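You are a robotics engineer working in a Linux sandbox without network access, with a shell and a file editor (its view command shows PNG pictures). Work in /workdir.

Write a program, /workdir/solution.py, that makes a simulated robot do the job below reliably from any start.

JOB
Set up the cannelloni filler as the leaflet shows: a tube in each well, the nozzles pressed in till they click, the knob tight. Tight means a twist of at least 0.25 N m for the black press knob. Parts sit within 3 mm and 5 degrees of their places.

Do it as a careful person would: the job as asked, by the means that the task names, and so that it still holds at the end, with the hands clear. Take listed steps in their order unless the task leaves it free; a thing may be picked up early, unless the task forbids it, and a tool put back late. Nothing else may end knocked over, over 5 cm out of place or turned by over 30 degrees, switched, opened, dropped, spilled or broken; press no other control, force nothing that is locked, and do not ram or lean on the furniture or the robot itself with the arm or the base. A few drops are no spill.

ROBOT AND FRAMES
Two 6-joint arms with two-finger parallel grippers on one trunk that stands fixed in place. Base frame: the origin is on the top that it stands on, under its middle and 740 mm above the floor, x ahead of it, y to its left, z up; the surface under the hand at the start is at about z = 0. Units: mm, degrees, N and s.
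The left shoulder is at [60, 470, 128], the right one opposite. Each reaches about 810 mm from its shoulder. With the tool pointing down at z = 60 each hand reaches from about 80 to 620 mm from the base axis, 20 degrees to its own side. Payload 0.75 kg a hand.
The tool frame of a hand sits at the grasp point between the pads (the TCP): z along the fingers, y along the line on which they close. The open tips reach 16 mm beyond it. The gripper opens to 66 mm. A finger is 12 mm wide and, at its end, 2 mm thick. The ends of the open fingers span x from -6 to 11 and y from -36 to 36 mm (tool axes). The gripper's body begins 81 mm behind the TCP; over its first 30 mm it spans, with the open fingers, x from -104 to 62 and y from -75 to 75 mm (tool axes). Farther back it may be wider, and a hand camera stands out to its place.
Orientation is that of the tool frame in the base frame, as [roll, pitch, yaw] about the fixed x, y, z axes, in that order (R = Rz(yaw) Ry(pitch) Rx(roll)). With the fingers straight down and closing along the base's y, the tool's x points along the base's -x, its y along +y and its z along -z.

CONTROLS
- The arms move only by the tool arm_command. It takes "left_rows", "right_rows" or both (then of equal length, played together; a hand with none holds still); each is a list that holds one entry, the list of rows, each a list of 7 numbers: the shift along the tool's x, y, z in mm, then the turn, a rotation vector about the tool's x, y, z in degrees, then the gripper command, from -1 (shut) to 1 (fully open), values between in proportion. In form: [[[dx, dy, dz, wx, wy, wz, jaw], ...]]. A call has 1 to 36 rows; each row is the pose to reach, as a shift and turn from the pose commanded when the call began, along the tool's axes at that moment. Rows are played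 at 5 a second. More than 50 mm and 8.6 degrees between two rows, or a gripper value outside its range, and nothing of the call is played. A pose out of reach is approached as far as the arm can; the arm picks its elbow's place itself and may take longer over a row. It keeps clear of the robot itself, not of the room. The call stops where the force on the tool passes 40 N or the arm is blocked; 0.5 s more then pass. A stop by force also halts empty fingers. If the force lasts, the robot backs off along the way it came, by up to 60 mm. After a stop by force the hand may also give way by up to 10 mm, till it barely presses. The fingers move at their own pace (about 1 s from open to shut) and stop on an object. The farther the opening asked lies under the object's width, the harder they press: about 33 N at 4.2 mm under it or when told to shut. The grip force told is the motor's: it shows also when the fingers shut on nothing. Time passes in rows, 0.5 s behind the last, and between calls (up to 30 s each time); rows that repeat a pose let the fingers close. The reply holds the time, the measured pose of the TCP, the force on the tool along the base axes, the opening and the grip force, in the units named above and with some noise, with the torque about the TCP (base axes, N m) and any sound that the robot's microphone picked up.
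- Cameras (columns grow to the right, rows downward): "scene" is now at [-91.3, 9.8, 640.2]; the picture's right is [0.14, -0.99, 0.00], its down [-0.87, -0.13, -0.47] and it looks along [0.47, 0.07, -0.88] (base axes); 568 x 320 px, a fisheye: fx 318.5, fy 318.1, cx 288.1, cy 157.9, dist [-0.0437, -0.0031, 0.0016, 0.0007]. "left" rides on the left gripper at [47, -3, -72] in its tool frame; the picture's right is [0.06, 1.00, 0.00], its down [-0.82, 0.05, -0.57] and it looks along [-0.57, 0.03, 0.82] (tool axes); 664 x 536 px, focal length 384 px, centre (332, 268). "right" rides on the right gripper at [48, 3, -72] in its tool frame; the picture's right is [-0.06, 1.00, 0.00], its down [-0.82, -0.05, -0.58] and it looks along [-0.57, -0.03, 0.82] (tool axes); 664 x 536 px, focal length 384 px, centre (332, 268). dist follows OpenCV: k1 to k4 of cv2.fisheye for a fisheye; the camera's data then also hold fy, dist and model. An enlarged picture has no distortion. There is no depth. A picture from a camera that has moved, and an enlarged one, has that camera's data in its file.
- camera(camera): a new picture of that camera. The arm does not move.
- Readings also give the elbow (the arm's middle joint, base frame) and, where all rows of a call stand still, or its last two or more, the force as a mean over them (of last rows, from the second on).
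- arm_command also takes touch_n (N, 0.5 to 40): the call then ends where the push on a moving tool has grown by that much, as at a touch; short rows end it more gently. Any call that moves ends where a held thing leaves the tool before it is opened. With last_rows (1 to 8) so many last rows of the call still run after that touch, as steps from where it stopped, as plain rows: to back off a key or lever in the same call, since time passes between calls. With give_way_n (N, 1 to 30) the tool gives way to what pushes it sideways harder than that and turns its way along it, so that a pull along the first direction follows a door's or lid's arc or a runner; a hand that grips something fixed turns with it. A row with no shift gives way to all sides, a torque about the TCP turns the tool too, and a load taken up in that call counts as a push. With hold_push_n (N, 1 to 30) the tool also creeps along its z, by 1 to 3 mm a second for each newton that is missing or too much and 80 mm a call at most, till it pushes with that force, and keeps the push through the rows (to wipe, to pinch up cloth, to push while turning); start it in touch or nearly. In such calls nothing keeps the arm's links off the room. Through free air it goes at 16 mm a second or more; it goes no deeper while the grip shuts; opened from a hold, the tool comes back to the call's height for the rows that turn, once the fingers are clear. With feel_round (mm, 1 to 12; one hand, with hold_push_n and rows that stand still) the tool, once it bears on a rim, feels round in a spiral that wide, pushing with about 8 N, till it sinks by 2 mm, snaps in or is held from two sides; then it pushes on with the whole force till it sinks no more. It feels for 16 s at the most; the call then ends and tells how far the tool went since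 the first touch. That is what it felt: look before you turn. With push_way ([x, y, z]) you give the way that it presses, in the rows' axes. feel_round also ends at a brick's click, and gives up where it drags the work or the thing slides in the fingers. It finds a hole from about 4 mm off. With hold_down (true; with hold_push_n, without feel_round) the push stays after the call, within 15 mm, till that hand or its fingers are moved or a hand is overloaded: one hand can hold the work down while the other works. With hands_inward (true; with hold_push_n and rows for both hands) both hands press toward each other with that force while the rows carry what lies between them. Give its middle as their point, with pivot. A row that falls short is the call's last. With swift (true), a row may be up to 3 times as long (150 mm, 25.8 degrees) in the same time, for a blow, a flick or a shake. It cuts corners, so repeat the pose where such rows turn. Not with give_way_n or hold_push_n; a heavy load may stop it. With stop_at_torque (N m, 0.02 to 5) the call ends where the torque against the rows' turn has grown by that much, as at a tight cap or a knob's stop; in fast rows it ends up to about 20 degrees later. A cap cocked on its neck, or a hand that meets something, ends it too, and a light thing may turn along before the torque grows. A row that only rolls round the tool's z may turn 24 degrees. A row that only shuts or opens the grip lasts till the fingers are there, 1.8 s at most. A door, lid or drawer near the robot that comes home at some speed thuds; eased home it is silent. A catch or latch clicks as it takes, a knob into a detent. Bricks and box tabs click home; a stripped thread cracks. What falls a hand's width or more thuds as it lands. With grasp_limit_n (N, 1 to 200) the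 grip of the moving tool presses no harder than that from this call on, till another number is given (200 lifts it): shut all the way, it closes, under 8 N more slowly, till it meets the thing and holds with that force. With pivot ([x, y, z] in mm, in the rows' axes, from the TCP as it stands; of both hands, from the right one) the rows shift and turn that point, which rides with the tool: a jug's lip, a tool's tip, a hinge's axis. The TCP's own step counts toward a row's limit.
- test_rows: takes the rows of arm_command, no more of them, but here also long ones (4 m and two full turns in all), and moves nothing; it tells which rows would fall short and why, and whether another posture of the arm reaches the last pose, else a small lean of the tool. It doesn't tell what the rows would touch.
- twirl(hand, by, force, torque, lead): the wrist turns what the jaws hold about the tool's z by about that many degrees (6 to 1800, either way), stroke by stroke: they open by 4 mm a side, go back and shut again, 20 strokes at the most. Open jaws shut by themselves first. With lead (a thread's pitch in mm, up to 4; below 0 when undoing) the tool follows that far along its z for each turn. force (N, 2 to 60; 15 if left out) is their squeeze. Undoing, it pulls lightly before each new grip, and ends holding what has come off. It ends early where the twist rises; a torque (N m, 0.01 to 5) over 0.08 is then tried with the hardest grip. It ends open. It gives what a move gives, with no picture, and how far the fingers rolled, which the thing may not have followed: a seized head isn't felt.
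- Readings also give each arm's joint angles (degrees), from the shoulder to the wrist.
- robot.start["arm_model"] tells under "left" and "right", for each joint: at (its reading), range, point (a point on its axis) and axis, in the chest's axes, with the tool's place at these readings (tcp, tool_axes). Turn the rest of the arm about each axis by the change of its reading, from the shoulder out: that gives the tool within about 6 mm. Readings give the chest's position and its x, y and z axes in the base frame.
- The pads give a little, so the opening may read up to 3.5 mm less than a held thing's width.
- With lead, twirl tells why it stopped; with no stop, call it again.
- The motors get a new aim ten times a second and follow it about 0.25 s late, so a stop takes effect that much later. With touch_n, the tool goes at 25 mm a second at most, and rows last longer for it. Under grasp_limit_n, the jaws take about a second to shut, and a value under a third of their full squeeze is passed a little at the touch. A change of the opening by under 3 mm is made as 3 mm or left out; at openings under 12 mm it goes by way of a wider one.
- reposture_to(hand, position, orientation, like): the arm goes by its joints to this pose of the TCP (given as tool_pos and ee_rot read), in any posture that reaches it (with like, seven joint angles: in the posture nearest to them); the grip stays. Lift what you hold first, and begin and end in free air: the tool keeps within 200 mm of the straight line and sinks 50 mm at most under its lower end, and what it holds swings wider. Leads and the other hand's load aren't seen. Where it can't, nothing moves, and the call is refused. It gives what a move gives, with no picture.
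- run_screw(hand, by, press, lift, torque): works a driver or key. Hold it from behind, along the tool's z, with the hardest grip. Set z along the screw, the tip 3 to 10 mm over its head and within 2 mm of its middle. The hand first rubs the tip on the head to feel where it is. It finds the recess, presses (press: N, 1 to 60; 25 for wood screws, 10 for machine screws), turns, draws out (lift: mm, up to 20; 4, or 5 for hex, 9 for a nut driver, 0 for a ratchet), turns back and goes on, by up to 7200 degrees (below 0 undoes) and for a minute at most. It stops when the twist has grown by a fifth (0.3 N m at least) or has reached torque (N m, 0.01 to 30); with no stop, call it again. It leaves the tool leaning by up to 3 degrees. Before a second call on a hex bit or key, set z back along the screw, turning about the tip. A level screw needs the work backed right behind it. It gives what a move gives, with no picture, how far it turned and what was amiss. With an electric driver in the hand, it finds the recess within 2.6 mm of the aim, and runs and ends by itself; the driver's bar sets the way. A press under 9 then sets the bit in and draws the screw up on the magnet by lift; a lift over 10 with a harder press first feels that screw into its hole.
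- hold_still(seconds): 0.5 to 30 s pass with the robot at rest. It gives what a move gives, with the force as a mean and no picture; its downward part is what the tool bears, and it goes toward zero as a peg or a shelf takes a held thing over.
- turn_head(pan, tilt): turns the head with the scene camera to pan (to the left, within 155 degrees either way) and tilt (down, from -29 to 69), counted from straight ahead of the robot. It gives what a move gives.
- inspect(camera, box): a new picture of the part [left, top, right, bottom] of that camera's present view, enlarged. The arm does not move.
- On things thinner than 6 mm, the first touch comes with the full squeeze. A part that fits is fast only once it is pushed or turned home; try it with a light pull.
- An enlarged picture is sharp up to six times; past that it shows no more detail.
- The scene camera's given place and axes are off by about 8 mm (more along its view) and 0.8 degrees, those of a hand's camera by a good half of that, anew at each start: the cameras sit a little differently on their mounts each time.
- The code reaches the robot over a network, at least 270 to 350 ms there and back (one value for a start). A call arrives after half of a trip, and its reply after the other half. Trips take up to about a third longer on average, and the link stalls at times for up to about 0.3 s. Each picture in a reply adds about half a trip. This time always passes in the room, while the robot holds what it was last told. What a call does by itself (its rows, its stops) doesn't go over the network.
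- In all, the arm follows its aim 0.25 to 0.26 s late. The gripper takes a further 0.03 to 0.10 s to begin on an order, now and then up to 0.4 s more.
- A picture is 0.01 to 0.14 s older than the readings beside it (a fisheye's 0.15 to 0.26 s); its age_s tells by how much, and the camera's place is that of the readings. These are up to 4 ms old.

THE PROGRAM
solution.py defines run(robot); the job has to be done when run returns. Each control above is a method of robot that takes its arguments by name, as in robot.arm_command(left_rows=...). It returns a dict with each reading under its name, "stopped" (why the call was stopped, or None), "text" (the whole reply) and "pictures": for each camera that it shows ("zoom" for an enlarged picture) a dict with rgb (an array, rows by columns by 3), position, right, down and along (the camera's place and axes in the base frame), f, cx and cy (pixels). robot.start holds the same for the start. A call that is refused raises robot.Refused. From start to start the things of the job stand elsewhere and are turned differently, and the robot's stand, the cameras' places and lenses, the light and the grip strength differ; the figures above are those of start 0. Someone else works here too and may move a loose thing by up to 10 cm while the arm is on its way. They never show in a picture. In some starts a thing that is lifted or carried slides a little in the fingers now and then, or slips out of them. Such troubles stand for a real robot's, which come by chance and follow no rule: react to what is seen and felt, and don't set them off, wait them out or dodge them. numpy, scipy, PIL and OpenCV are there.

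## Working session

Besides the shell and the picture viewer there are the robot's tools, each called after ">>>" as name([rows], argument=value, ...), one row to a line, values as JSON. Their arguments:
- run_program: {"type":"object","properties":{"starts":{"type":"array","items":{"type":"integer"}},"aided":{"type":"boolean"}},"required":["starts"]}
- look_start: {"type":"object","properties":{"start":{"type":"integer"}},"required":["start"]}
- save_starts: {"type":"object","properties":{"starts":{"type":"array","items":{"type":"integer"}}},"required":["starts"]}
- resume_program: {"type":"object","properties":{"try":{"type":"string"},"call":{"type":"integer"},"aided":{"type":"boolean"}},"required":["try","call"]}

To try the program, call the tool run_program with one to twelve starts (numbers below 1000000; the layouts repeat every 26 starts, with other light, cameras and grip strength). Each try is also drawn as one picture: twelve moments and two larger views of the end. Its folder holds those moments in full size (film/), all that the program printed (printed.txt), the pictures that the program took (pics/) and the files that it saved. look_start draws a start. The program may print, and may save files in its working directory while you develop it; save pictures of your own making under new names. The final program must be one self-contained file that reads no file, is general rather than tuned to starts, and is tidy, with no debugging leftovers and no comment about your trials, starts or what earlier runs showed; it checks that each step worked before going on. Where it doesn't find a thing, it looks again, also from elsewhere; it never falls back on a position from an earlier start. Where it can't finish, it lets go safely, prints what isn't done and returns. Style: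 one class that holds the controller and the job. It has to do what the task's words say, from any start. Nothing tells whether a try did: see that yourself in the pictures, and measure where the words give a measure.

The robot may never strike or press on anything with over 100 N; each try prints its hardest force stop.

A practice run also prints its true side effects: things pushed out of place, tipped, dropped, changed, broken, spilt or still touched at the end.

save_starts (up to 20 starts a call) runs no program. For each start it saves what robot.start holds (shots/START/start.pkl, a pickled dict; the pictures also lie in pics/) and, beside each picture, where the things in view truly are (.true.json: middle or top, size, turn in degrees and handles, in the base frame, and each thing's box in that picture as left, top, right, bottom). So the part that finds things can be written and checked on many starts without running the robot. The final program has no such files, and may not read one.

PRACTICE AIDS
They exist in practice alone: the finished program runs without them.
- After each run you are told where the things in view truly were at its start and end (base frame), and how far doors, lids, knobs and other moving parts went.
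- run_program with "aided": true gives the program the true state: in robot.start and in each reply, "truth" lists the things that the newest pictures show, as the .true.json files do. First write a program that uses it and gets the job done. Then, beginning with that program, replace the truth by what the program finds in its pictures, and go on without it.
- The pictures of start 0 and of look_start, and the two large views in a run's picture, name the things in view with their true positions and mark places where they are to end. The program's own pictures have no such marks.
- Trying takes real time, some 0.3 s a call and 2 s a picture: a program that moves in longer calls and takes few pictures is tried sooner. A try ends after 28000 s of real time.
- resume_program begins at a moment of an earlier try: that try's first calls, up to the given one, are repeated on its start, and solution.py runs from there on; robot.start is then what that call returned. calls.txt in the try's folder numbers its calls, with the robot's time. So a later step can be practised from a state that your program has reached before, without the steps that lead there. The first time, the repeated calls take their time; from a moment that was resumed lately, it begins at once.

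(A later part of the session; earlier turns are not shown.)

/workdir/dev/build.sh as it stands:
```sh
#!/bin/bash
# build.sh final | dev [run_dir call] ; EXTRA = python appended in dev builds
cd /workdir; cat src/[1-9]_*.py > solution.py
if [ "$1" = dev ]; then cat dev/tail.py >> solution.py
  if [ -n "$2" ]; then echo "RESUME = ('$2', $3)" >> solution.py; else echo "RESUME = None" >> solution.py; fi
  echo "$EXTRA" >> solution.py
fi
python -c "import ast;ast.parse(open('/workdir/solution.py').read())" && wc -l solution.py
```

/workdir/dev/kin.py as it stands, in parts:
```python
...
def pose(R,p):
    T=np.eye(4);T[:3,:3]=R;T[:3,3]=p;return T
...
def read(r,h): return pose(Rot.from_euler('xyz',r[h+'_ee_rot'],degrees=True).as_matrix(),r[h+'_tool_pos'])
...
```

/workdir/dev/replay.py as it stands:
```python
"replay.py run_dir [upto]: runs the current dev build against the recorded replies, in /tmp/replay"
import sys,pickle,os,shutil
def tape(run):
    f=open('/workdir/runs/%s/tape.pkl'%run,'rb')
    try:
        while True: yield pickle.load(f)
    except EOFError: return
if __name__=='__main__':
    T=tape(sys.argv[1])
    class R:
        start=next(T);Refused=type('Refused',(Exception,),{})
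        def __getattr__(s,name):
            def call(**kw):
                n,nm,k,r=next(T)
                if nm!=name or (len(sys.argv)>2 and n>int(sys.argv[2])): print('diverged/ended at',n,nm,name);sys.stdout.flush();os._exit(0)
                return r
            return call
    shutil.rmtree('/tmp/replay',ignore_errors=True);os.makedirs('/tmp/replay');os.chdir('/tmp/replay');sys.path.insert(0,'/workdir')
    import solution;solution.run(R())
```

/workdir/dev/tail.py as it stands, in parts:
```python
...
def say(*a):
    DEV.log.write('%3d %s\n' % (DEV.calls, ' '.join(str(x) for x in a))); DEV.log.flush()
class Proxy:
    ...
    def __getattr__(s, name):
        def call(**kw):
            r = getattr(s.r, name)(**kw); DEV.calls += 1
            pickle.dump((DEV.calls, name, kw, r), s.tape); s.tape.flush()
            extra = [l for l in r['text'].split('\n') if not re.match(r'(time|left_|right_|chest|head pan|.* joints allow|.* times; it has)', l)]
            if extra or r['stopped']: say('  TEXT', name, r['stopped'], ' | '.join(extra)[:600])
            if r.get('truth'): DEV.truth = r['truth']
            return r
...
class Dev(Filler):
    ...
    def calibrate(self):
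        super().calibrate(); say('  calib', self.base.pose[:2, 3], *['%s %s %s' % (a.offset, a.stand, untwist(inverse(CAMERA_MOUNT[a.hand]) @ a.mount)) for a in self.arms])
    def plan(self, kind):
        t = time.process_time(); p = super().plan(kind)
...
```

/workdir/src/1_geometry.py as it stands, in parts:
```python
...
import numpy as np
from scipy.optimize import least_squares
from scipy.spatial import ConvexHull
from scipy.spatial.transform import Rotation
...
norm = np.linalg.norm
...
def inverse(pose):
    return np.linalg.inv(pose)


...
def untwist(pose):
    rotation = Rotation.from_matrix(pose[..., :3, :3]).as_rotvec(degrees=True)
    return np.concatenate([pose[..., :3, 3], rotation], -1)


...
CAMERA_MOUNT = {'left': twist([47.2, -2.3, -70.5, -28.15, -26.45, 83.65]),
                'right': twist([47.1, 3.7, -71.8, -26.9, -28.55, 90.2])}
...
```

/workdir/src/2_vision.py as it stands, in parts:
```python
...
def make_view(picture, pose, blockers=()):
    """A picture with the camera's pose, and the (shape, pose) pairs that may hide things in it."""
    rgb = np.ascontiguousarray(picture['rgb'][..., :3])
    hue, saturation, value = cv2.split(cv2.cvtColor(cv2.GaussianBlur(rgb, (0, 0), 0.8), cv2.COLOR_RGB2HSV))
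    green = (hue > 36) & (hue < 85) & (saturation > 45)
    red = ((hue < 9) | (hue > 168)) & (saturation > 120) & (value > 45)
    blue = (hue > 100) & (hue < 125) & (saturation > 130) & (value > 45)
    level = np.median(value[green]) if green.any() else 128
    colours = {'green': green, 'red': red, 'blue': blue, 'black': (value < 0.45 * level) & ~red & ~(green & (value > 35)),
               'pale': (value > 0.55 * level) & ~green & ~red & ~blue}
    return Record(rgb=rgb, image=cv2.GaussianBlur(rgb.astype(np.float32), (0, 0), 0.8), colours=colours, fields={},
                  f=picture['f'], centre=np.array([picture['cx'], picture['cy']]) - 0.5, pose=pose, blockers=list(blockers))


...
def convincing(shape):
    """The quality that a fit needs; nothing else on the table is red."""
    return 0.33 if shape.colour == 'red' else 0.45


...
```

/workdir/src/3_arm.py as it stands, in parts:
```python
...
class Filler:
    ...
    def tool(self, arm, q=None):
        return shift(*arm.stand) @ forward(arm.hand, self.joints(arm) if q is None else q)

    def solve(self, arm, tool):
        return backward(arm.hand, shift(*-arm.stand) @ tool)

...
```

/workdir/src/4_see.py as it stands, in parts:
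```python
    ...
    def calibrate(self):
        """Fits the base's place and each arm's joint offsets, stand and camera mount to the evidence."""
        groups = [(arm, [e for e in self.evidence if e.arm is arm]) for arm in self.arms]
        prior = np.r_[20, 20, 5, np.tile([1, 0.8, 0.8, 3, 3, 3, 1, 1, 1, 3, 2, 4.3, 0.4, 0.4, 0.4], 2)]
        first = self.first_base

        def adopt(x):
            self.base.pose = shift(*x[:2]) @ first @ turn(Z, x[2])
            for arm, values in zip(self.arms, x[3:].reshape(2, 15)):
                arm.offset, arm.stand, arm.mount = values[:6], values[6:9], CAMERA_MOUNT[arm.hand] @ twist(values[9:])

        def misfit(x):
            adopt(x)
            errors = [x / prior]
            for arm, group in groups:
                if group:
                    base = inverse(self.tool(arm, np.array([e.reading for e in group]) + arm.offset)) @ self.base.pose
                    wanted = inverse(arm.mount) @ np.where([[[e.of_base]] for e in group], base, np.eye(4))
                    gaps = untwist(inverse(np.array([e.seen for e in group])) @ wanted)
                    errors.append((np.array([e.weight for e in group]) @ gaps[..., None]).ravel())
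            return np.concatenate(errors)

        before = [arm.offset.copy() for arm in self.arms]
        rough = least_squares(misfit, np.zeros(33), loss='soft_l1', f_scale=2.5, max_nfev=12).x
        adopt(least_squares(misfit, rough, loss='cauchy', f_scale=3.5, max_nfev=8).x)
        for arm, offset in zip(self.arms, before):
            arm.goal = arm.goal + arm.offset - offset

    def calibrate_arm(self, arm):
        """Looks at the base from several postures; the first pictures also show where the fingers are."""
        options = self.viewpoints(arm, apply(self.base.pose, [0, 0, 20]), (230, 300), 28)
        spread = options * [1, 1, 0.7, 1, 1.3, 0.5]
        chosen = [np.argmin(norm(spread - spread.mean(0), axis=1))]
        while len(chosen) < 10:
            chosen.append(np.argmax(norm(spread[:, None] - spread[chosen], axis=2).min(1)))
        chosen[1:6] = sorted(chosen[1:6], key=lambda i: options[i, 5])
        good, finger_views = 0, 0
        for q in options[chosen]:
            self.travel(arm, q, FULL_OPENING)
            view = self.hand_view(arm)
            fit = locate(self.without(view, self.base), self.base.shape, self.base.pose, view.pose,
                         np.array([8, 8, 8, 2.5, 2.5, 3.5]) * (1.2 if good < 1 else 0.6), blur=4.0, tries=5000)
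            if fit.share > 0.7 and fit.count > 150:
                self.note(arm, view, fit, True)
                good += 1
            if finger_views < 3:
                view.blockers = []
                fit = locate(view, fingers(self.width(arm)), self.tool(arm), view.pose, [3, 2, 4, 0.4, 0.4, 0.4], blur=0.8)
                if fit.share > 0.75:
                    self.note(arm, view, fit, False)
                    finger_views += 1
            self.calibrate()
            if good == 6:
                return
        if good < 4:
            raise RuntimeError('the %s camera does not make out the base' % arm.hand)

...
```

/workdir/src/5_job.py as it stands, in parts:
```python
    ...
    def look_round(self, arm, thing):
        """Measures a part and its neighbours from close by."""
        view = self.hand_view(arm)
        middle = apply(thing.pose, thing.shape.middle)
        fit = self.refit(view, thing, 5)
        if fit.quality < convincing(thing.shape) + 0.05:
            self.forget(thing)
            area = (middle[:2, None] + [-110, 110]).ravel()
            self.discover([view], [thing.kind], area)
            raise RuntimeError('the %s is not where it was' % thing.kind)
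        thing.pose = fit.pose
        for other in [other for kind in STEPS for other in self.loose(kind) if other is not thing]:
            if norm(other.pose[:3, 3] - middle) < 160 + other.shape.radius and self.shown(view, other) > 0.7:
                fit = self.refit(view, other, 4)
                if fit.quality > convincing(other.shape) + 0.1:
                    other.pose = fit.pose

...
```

>>> run_program(starts=[0], aided=true)

```text
start 0: the program ran to its end; ended at 137 s after 42 calls; force stops 0; side effects: none; picture: runs/011_start0/film.png
truly, at the start (base frame, mm): cannelloni tube middle [188.0, 134.0, 45.0], turned 156.0 degrees; cannelloni tube middle [390.0, 163.0, 45.0], turned -98.0 degrees; cannelloni tube middle [125.0, 296.0, 45.0], turned -52.0 degrees; cannelloni tube middle [295.0, 418.0, 45.0], turned -144.0 degrees; cannelloni tube middle [296.0, 527.0, 45.0], turned 85.0 degrees; cannelloni tube middle [188.0, 242.0, 45.0], turned 108.0 degrees; black spacer sleeve middle [163.0, -34.0, 48.0], turned 61.0 degrees; white nozzle disc middle [412.0, 295.0, 15.0], turned -95.0 degrees; clear barrel middle [286.0, -401.0, 28.0], turned 29.0 degrees; blue piston middle [435.0, -215.0, 20.0], turned -89.0 degrees; red nozzle middle [108.0, -78.0, 10.0], turned 87.0 degrees; red nozzle middle [486.0, -81.0, 10.0], turned -120.0 degrees; red nozzle middle [483.0, -431.0, 10.0], turned 107.0 degrees; red nozzle middle [554.0, -361.0, 10.0], turned -42.0 degrees; red nozzle middle [303.0, -271.0, 10.0], turned -156.0 degrees; red nozzle middle [181.0, -185.0, 10.0], turned -56.0 degrees
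truly, at the end (base frame, mm): cannelloni tube middle [188.0, 134.0, 45.0], turned 156.0 degrees; cannelloni tube middle [390.0, 163.0, 45.0], turned -98.0 degrees; cannelloni tube middle [125.0, 296.0, 45.0], turned -52.0 degrees; cannelloni tube middle [295.0, 418.0, 45.0], turned -144.0 degrees; cannelloni tube middle [296.0, 527.0, 45.0], turned 85.0 degrees; cannelloni tube middle [188.0, 242.0, 45.0], turned 108.0 degrees; black spacer sleeve middle [163.0, -34.0, 48.0], turned 61.0 degrees; white nozzle disc middle [412.0, 295.0, 15.0], turned -95.0 degrees; clear barrel middle [286.0, -401.0, 28.0], turned 29.0 degrees; blue piston middle [435.0, -215.0, 20.0], turned -89.0 degrees; red nozzle middle [108.0, -78.0, 10.0], turned 87.0 degrees; red nozzle middle [486.0, -81.0, 10.0], turned -120.0 degrees; red nozzle middle [483.0, -431.0, 10.0], turned 107.0 degrees; red nozzle middle [554.0, -361.0, 10.0], turned -42.0 degrees; red nozzle middle [303.0, -271.0, 10.0], turned -156.0 degrees; red nozzle middle [181.0, -185.0, 10.0], turned -56.0 degrees
FAILED at call 42 RuntimeError: the tube is not where it was
placed 0 cpu 33 wall 131
```

```bash
cd /workdir/runs; head -c 11000 011_start0/log.txt | cut -c1-210
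```

```text
  1 work/prepare l 13 pad [379.7 417.3 286.5] err [ 0.7 -1.8 -1.4] dq [ 0.24  0.47 -0.26  0.08  0.28  0.26] F [ 7.  -1.1  2.5] w 66.0 0.0
  3 work/prepare r 11 pad [ 380.  -418.4  288.1] err [0.9 0.7 0.2] dq [ 0.28  0.32 -0.39 -0.29  0.22  0.01] F [1.1 0.2 1.9] w 66.0 0.1
  8 SURVEY bas[339   7  20] lea[560 -24   0] blo[ 274 -195   18] dis[428 295  18] pis[ 448 -222   21] bar[ 294 -409   28] tub[407 162  45] tub[200 242  45] tub[136 297  45] tub[313 533  45] tub[310 422  45] tub
  9 travel/cross l 11 pad [330.   75.2 220.1] err [-1.5 -2.   0.7] dq [ 0.32  0.29 -0.59 -0.09  0.44  0.56] F [-4.9  5.  -3.1] w 66.0 0.0
 10   TEXT camera None taken
 10   fit calibrate_arm base share 0.94 n 517 [ -0.2 -11.2  -5.6  -0.3  -1.3  -1. ]
 10   fit calibrate_arm fingers share 1.00 n 108 [-0.9  1.   4.   0.  -0.2  0.7]
 10   calib [325.8  11. ] [-0.2  0.2  0.1 -0.9  1.1  0.5] [ 0. -0.  0.] [ 0.9 -0.9 -4.   0.   0.2 -0.6] [0. 0. 0. 0. 0. 0.] [0. 0. 0.] [ 0. -0.  0. -0.  0. -0.]
 11 travel/cross l 31 pad [373.2  73.3 218.9] err [ 1.5 -0.8  1. ] dq [-0.01  0.08 -0.27 -0.11 -0.17 -0.07] F [-5.3  6.1 -2.9] w 66.0 0.0
 12   TEXT camera None taken
 12   fit calibrate_arm base share 0.95 n 613 [ 1.6  2.1  2.   0.3 -0.   0.2]
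 12   fit calibrate_arm fingers share 0.99 n 107 [ 0.3  0.1  0.   0.  -0.2  0.1]
 12   calib [320.1  13.2] [-0.3  0.1  0.1 -0.5  1.9 -1.4] [ 0. -0.  0.] [ 0.8 -1.1 -4.1  0.1  0.2 -0.6] [0. 0. 0. 0. 0. 0.] [0. 0. 0.] [ 0. -0.  0. -0.  0. -0.]
 13 travel/cross l 9 pad [290.8  77.2 133.9] err [-0.6 -0.3  0. ] dq [ 0.16  0.01 -0.05 -0.31  0.15  0.14] F [-1.  -0.2  2.8] w 66.0 0.0
 14   TEXT camera None taken
 14   fit calibrate_arm base share 0.95 n 585 [ 0.2  0.2  1.1  0.4 -1.2 -0.5]
 14   fit calibrate_arm fingers share 0.98 n 106 [ 0.1 -0.  -0.1  0.1 -0.1  0. ]
 14   calib [325.4  10.2] [-0.2  0.7 -0.7 -0.9  1.7  0.7] [ 0.  -0.  -0.2] [ 0.9 -1.1 -4.1  0.1  0.1 -0.7] [0. 0. 0. 0. 0. 0.] [0. 0. 0.] [ 0. -0.  0. -0.  0. -0.]
 15 travel/cross l 15 pad [288.3 -24.6 156.4] err [ 0.4 -0.4  8.1] dq [-0.03 -0.63 -0.47  0.    0.11 -0.46] F [  0.9 -10.1   1.9] w 66.0 0.1
 16   TEXT camera None taken
 16   fit calibrate_arm base share 0.96 n 558 [-1.7  3.2  2.6  0.6  0.3  0.1]
 16   calib [324.3  12.2] [-0.2  0.3 -0.3 -0.9  1.7  0.4] [ 0.  -0.  -0.2] [ 0.9 -1.2 -4.1  0.   0.1 -0.7] [0. 0. 0. 0. 0. 0.] [0. 0. 0.] [ 0. -0.  0. -0.  0. -0.]
 17 travel/cross l 9 pad [228.4  44.5 195.2] err [ 0.9 -0.7  0. ] dq [-0.13  0.21 -0.32  0.09  0.1  -0.11] F [ 0.  -9.2  0.4] w 66.0 0.1
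 18   TEXT camera None taken
 18   fit calibrate_arm base share 0.95 n 621 [ 0.   1.   0.8 -0.   0.   0.2]
 18   calib [323.9  12.6] [-0.2  0.3 -0.3 -0.9  1.8  0.4] [ 0.  -0.  -0.4] [ 0.9 -1.2 -4.1  0.   0.1 -0.7] [0. 0. 0. 0. 0. 0.] [0. 0. 0.] [ 0. -0.  0. -0.  0. -0.]
 20 travel/cross l 48 pad [318.3  89.5 135.3] err [ 0.1 -0.   1.8] dq [-0.13 -0.08 -0.28  0.06  0.52 -0.29] F [-0.2  0.   3.2] w 66.0 0.0
 21   TEXT camera None taken
 21   fit calibrate_arm base share 0.94 n 571 [-0.  -0.5 -0.9 -0.2 -0.  -0.1]
 21   calib [323.8  12.8] [-0.2  0.2 -0.3 -0.9  1.9  0.4] [ 0.  -0.  -0.8] [ 0.9 -1.1 -4.1  0.   0.1 -0.7] [0. 0. 0. 0. 0. 0.] [0. 0. 0.] [ 0. -0.  0. -0.  0. -0.]
 22 park/cross l 22 pad [374.5 423.1 286.5] err [ 0.2 -1.  -1. ] dq [ 0.06  0.29 -0.11  0.17  0.2   0.1 ] F [ 1.7 -0.1 -3.3] w 66.0 0.2
 23 travel/cross r 12 pad [314.6 -59.7 217.1] err [-1.4 -1.8 -0.2] dq [-0.02 -0.27  0.39  0.03  0.16  0.01] F [-4.9 -5.6 -3.1] w 66.0 0.0
 24   TEXT camera None taken
 24   fit calibrate_arm base share 0.94 n 540 [  6.9   2.7 -11.1   0.7  -1.5   7.1]
 24   fit calibrate_arm fingers share 0.99 n 104 [ 1.3 -0.9 -4.2  0.1  0.1 -0.4]
 24   calib [336.1  10.9] [-1.1  1.  -1.2 -0.9  1.9  0.2] [ 2.1 -2.5  0.2] [ 0.7 -1.4 -3.9  0.1  0.2 -0.7] [-3.7  0.7  0.2 -3.   0.4 -1.4] [ 0.5 -0.3 -0. ] [-1.   1.2  2.1 -0.  -0.1  0.4]
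 26 travel/cross r 40 pad [265.3 -45.8 132.8] err [0.5 0.4 0. ] dq [ 0.13  0.17 -0.22 -0.53  0.31  0.61] F [ 1.5  6.9 -0.4] w 66.0 0.0
 27   TEXT camera None taken
 27   fit calibrate_arm base share 0.57 n 322 [16.5 13.7  8.6  1.1 -0.7  5.3]
 27   fit calibrate_arm fingers share 0.99 n 105 [ 0.2  0.2 -2.1  0.  -0.  -0. ]
 27   calib [335.6  11.6] [-1.1  0.8 -0.9 -1.   1.8  0.4] [ 2.4 -3.1  0.2] [ 0.8 -1.3 -4.   0.1  0.2 -0.7] [-2.9  0.6  0.2 -2.6  0.5 -1.4] [ 0.4 -0.2 -0. ] [-1.2  1.2  3.9  0.  -0.1  0.4]
 28 travel/cross r 12 pad [355.3 -53.5 216.4] err [-0.9 -1.5 -0.6] dq [ 0.03 -0.09  0.15 -0.2   0.31 -0.08] F [-6.  -7.2 -3.5] w 66.0 0.0
 29   TEXT camera None taken
 29   fit calibrate_arm base share 0.69 n 335 [13.7 -0.5 -7.6  1.4 -1.9  5.8]
 29   fit calibrate_arm fingers share 1.00 n 105 [ 0.1  0.3 -0.4  0.1 -0.  -0.1]
 29   calib [334.3  12.5] [-1.1  0.4 -0.5 -0.9  1.8  0.4] [ 2.6 -3.7 -0.3] [ 0.9 -1.2 -4.   0.   0.1 -0.7] [ 0.4  1.3 -0.6 -1.9  0.2 -1.5] [0.4 0.4 0.1] [-1.1  1.   4.2 -0.1 -0.2  0.4]
 30 travel/cross r 10 pad [224.1  13.6 207.8] err [-1.2  0.9  2.7] dq [ 0.18 -0.18 -0.15 -0.12 -0.05  0.1 ] F [ 0.1 -3.1 -0.9] w 66.0 0.1
 31   TEXT camera None taken
 31   fit calibrate_arm base share 0.95 n 612 [-2.8  9.4  2.3 -1.3 -3.4  4.3]
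 31   calib [333.5  10.8] [-0.8  0.6 -0.6 -0.9  1.8  0.1] [ 3.2 -3.5  0.1] [ 0.7 -1.4 -4.   0.   0.2 -0.7] [-0.3  1.1 -0.6 -2.7  0.9 -7.3] [1.3 0.9 0.1] [-1.2  1.2  4.3  0.4  0.   0.5]
 33 travel/cross r 45 pad [378.8 -14.6 146.1] err [ 0.6 -0.3 -0.9] dq [-0.06 -0.5   1.12 -0.14 -0.73 -0.28] F [-0.3 -0.1  2.7] w 66.0 0.0
 34   TEXT camera None taken
 34   fit calibrate_arm base share 0.95 n 487 [-2.9  7.9  5.3  2.   1.   0.3]
 34   calib [333.3   9.5] [-0.8  0.8 -0.9 -0.9  1.9 -0.2] [ 3.  -3.   0.1] [ 0.5 -1.5 -3.9  0.   0.3 -0.7] [-0.5  1.  -0.7 -2.5  1.3 -7.2] [1.7 1.3 0.1] [-1.1  1.   4.3  0.3 -0.2  0.6]
 35 travel/cross r 14 pad [289.9 -60.9 134.2] err [0.2 0.5 1.4] dq [-0.07 -0.08 -0.08  0.47 -0.01 -0.3 ] F [-0.2  0.9  4.1] w 66.0 0.0
 36   TEXT camera None taken
 36   fit calibrate_arm base share 0.94 n 536 [-1.3 -0.1 -1.9  0.3  0.7  0.7]
 36   calib [319.2   9.5] [ 0.4  0.3 -0.3 -0.9  1.9  0.5] [ 0.1 -0.5 -0.8] [ 0.9 -1.1 -4.1  0.   0.1 -0.7] [ 0.9  0.4  0.2 -2.7  1.4 -5.3] [-0.   0.5 -0.4] [-1.5  0.8  4.3 -0.   0.2  0.5]
 37 travel/cross r 22 pad [362.3 -45.9 216.8] err [-1.   0.1 -0.1] dq [ 0.06  0.29 -0.5   0.16  0.47  0.08] F [-9.5 -8.6 -4.7] w 66.0 0.1
 38   TEXT camera None taken
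 38   fit calibrate_arm base share 0.95 n 533 [ 0.7  0.1  1.2  0.1 -0.1  0.1]
 38   calib [330.5   8.1] [-0.4  0.7 -0.9 -0.9  1.9 -0.2] [ 3.4 -3.3 -0.2] [ 0.5 -1.2 -4.2  0.   0.3 -0.7] [-0.1  0.5  0.1 -2.7  1.4 -6.6] [ 2.8  2.7 -0. ] [-1.1  0.9  4.6  0.1 -0.1  0.5]
 39 travel/cross r 24 pad [349.3 -38.7 147.1] err [0.  1.3 0.2] dq [ 0.09  0.03 -0.04  0.09 -0.26 -0.19] F [7.6 6.3 1.3] w 66.0 0.0
 40   TEXT camera None taken
 40   fit calibrate_arm base share 0.96 n 483 [-0.5  3.3  1.8  0.8  0.2 -0.1]
 40   calib [319.3   9.4] [ 0.4  0.3 -0.3 -0.9  1.9  0.5] [ 0.1 -0.6 -0.8] [ 0.9 -1.1 -4.1  0.   0.1 -0.7] [ 0.9  0.4  0.2 -2.7  1.5 -5.4] [-0.   0.6 -0.4] [-1.6  0.7  4.1 -0.   0.1  0.5]
 40   fit prepare base share 0.85 n 297 [-2.9 -8.   0.   0.6  0.4  0.5]
 40   fit prepare base share 0.89 n 602 [-0.6 -2.2 -0.2  1.1  0.2  0.6]
 40   fit prepare base share 0.88 n 346 [ 2.9 -0.7  4.8  1.3 -0.1  0.8]
 40 SURVEY bas[319   9  20] lea[533 -13   0] blo[ 259 -191   18] dis[404 295  15] pis[ 429 -215   20] bar[ 281 -401   27] tub[287 527  45] tub[117 295  45] tub[382 163  45] tub[286 418  45] tub[181 241  45] tub
 40 ADVANCE tube cpu 32 wall 120
 40 PLAN tube 0.7s ('right', array([181.3, 132.5,  -0.1]), 'tilt 30', 'cost 5.9', 'slot', array([-25. , -43.3,  12.3]))
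 41 travel/cross r 16 pad [188.1 112.3 116. ] err [-0.7  1.1  1.1] dq [ 0.2   0.02 -0.25 -0.34 -0.02  0.09] F [2.1 0.2 2.5] w 43.9 0.2
 42   TEXT camera None taken
 42   fit refit tube share 0.98 n 119 [1.5 0.8 0.  0.2 0.1 0.2]
 42 Traceback (most recent call last):
  File "solution.py", line 1369, in run
    job.work()
    ~~~~~~~~^^
  File "solution.py", line 1290, in work
    self.assemble()
    ~~~~~~~~~~~~~^^
  File "solution.py", line 1295, in assemble
    self.advance(kind)
    ~~~~~~~~~~~~^^^^^^
  File "solution.py", line 1360, in advance
    super().advance(kind)
    ~~~~~~~~~~~~~~~^^^^^^
  File "solution.py", line 1282, in advance
    if self.pick(plan):
       ~~~~~~~~~^^^^^^
  File "solution.py", line 1135, in pick
    self.look_round(arm, thing)
    ~~~~~~~~~~~~~~~^^^^^^^^^^^^
  File "solution.py", line 1123, in look_round
    raise RuntimeError('the %s is not where it was' % thing.kind)
RuntimeError: the tube is not where it was
```

```bash
cd /workdir/src; python - <<'E'
s=open('4_see.py').read()
i=s.index("        def misfit(x):");j=s.index("    def calibrate_arm")
s=s[:i]+'''        def misfit(x):
            adopt(x)
            errors = []
            for arm, group in groups:
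                base = inverse(self.tool(arm, np.array([e.reading for e in group]) + arm.offset)) @ self.base.pose
                wanted = inverse(arm.mount) @ np.where([[[e.of_base]] for e in group], base, np.eye(4))
                gaps = untwist(inverse(np.array([e.seen for e in group])) @ wanted)
                errors.append((np.array([e.weight for e in group]) @ gaps[..., None])[..., 0])
            return np.vstack(errors)

        before = [arm.offset.copy() for arm in self.arms]
        x, trust = np.zeros(33), 1.0
        for _ in range(7 if groups else 0):
            errors = misfit(x)
            slopes = np.array([(trust * (misfit(x + 0.01 * unit) - errors)).ravel() / 0.01 for unit in np.eye(33)])
            x -= np.linalg.solve(slopes @ slopes.T + np.diag(prior ** -2), slopes @ (trust * errors).ravel() + x / prior ** 2)
            trust = (1 + (norm(misfit(x), axis=1, keepdims=True) / 6) ** 2) ** -0.5
        adopt(x)
        for arm, offset in zip(self.arms, before):
            arm.goal = arm.goal + arm.offset - offset

'''+s[j:]
s=s.replace("""        groups = [(arm, [e for e in self.evidence if e.arm is arm]) for arm in self.arms]
""","""        groups = [(arm, [e for e in self.evidence if e.arm is arm]) for arm in self.arms]
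        groups = [(arm, group) for arm, group in groups if group]
""")
s=s.replace("np.array([8, 8, 8, 2.5, 2.5, 3.5]) * (1.2 if good < 1 else 0.6), blur=4.0, tries=5000)","np.array([9, 9, 9, 3, 3, 5]) * (1 if good < 3 else 0.5), blur=4.0, tries=6000)")
s=s.replace("fit.share > 0.7 and fit.count > 150","fit.share > 0.78 and fit.count > 150")
open('4_see.py','w').write(s)
s=open('1_geometry.py').read()
s=s.replace("from scipy.optimize import least_squares\n","")
open('1_geometry.py','w').write(s)
s=open('2_vision.py').read()
s=s.replace("'pale': (value > 0.55 * level) & ~green & ~red & ~blue}","'pale': ((value > 0.55 * level) | (hue < 32) & (saturation > 70) & (value > 25)) & ~green & ~red & ~blue}")
open('2_vision.py','w').write(s)
s=open('5_job.py').read()
s=s.replace("if fit.quality < convincing(thing.shape) + 0.05:","if fit.share < 0.62 or fit.count < 35:")
s=s.replace("if fit.quality > convincing(other.shape) + 0.1:","if fit.share > 0.75 and fit.count > 40:")
open('5_job.py','w').write(s)
s=open('../dev/tail.py').read()
s=s.replace("|.* joints allow","|taken$|.* joints allow")
s=s.replace("super().calibrate(); say('  calib', self.base.pose[:2, 3], *['%s %s %s' % (a.offset, a.stand, untwist(inverse(CAMERA_MOUNT[a.hand]) @ a.mount)) for a in self.arms])","""super().calibrate()
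        if self.evidence: a = self.evidence[-1].arm; say('  calib', self.base.pose[:2, 3], a.offset, a.stand, untwist(inverse(CAMERA_MOUNT[a.hand]) @ a.mount))""")
open('../dev/tail.py','w').write(s)
E
../dev/build.sh dev; cd ../dev; python replay.py 011_start0; grep -E "calib |base share|SURV|refit" /tmp/replay/log.txt | cut -c1-330
```

```text
1379 solution.py
diverged/ended at 40 camera arm_command
  8 SURVEY bas[339   7  20] lea[559 -15   1] blo[ 274 -195   18] dis[428 295  18] pis[ 448 -222   21] bar[ 294 -409   28] tub[407 162  45] tub[200 242  45] tub[136 297  45] tub[313 533  45] tub[310 422  45] tub[199 132  45] sle[171 -37  48] noz[ 572 -372   10] noz[ 190 -189   10] noz[ 314 -277   10] noz[116 -82  10] noz[ 497 -44
 10   fit calibrate_arm base share 0.94 n 517 [ -0.2 -11.2  -5.6  -0.3  -1.2  -1. ]
 10   calib [326.  11.] [-0.2  0.2  0.1 -0.9  1.1  0.5] [ 0. -0.  0.] [ 0.9 -0.9 -4.   0.   0.2 -0.6]
 12   fit calibrate_arm base share 0.95 n 611 [ 1.7  2.1  2.   0.3 -0.   0.2]
 12   calib [320.3  13.3] [-0.3  0.1  0.1 -0.5  1.9 -1.4] [ 0. -0.  0.] [ 0.8 -1.1 -4.1  0.1  0.2 -0.6]
 14   fit calibrate_arm base share 0.95 n 585 [ 0.3  0.2  1.1  0.4 -1.2 -0.5]
 14   calib [325.5  10.3] [-0.2  0.6 -0.7 -0.9  1.7  0.7] [ 0.  -0.  -0.3] [ 0.9 -1.1 -4.1  0.1  0.1 -0.7]
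 16   fit calibrate_arm base share 0.96 n 560 [-1.7  3.2  2.6  0.6  0.3  0.1]
 16   calib [324.5  12. ] [-0.2  0.4 -0.4 -0.9  1.7  0.4] [ 0. -0. -0.] [ 0.9 -1.2 -4.2  0.   0.1 -0.7]
 18   fit calibrate_arm base share 0.95 n 622 [ 0.2  1.2  0.8 -0.  -0.   0.2]
 18   calib [324.1  12.5] [-0.2  0.3 -0.3 -0.9  1.8  0.4] [ 0.  -0.  -0.3] [ 0.9 -1.2 -4.2  0.   0.1 -0.7]
 21   fit calibrate_arm base share 0.94 n 573 [-0.  -0.4 -0.9 -0.1 -0.1 -0.1]
 21   calib [324.1  12.7] [-0.2  0.3 -0.4 -0.9  1.9  0.4] [ 0.  -0.  -0.8] [ 0.9 -1.1 -4.1  0.   0.1 -0.7]
 24   fit calibrate_arm base share 0.94 n 540 [  7.    2.5 -11.2   0.7  -1.5   7.1]
 24   calib [320.5  10.6] [ 1.   0.4  0.2 -2.6  1.  -5.4] [-0.   0.1 -0.1] [-1.3  0.8  4.2 -0.1 -0.1  0.4]
 27   fit calibrate_arm base share 0.92 n 516 [-0.6  0.7 -1.8  0.2 -0.7 -0.3]
 27   calib [321.1  10. ] [ 0.6  0.5  0.1 -2.5  1.4 -6. ] [-0.   0.7 -0.6] [-1.4  0.9  4.3 -0.   0.1  0.5]
 29   fit calibrate_arm base share 0.94 n 440 [ 2.1  1.9  1.3  0.4 -0.1 -0.2]
 29   calib [319.9   9.1] [ 0.7  0.3  0.3 -2.5  1.4 -5.8] [ 0.   1.  -0.3] [-1.6  0.9  4.2 -0.   0.1  0.5]
 31   fit calibrate_arm base share 0.95 n 611 [-1.4 -3.1 -1.6 -0.7  0.2 -0.1]
 31   calib [319.6   8.9] [ 0.7  0.2  0.4 -2.6  1.4 -5.7] [ 0.   0.9 -0.6] [-1.6  1.   4.3  0.   0.1  0.5]
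 34   fit calibrate_arm base share 0.95 n 488 [-0.5  2.5 -0.2  0.6  0.2 -0.3]
 34   calib [319.2   9. ] [ 0.8  0.3  0.3 -2.7  1.5 -5.4] [-0.   0.7 -0.4] [-1.6  0.9  4.2 -0.   0.1  0.5]
 36   fit calibrate_arm base share 0.94 n 536 [ 0.7  0.   0.1  0.  -0.2 -0. ]
 36   calib [319.4   9. ] [ 0.8  0.3  0.3 -2.7  1.4 -5.5] [-0.   0.8 -0.4] [-1.6  0.9  4.3 -0.   0.1  0.5]
 36   fit prepare base share 0.86 n 299 [-3.2 -8.   0.1  0.6  0.4  0.6]
 36   fit prepare base share 0.89 n 603 [-1.3 -2.1 -0.2  1.1  0.2  0.7]
 36   fit prepare base share 0.88 n 347 [ 2.3 -0.5  5.4  1.3 -0.1  0.9]
 36 SURVEY bas[319   9  20] lea[533 -13   0] blo[ 259 -191   18] dis[404 295  15] pis[ 429 -215   20] bar[ 282 -402   27] tub[181 132  45] tub[117 294  45] tub[384 163  45] tub[286 418  45] tub[287 526  45] tub[181 240  45] sle[156 -36  48] noz[ 550 -360   10] noz[ 298 -271   10] noz[ 176 -186   10] noz[102 -81  10] noz[ 479 -42
 38   fit refit tube share 0.99 n 115 [ 1.2  0.1 -1.2 -0.   0.4  0.3]
 38   fit refit tube share 1.00 n 57 [ 1.1 -0.7 -0.3 -0.  -0.  -0. ]
```

```bash
cd /workdir && ls && wc -l src/* dev/* solution.py && cat dev/build.sh && cat src/1_geometry.py
```

```text
dev
pics
runs
shots
solution.py
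src
start0
v
    294 src/1_geometry.py
    204 src/2_vision.py
    242 src/3_arm.py
    241 src/4_see.py
    322 src/5_job.py
      0 dev/__pycache__
      4 dev/base.pkl
      8 dev/build.sh
     18 dev/calib.py
     58 dev/fing.py
     34 dev/fish.py
     30 dev/fitk.py
     99 dev/geo.py
     78 dev/kin.py
     19 dev/replay.py
     27 dev/t.py
      7 dev/t2.py
     74 dev/tail.py
     13 dev/util.py
    177 dev/v5.pkl
   1379 solution.py
   3328 totalwc: dev/__pycache__: Is a directory
```

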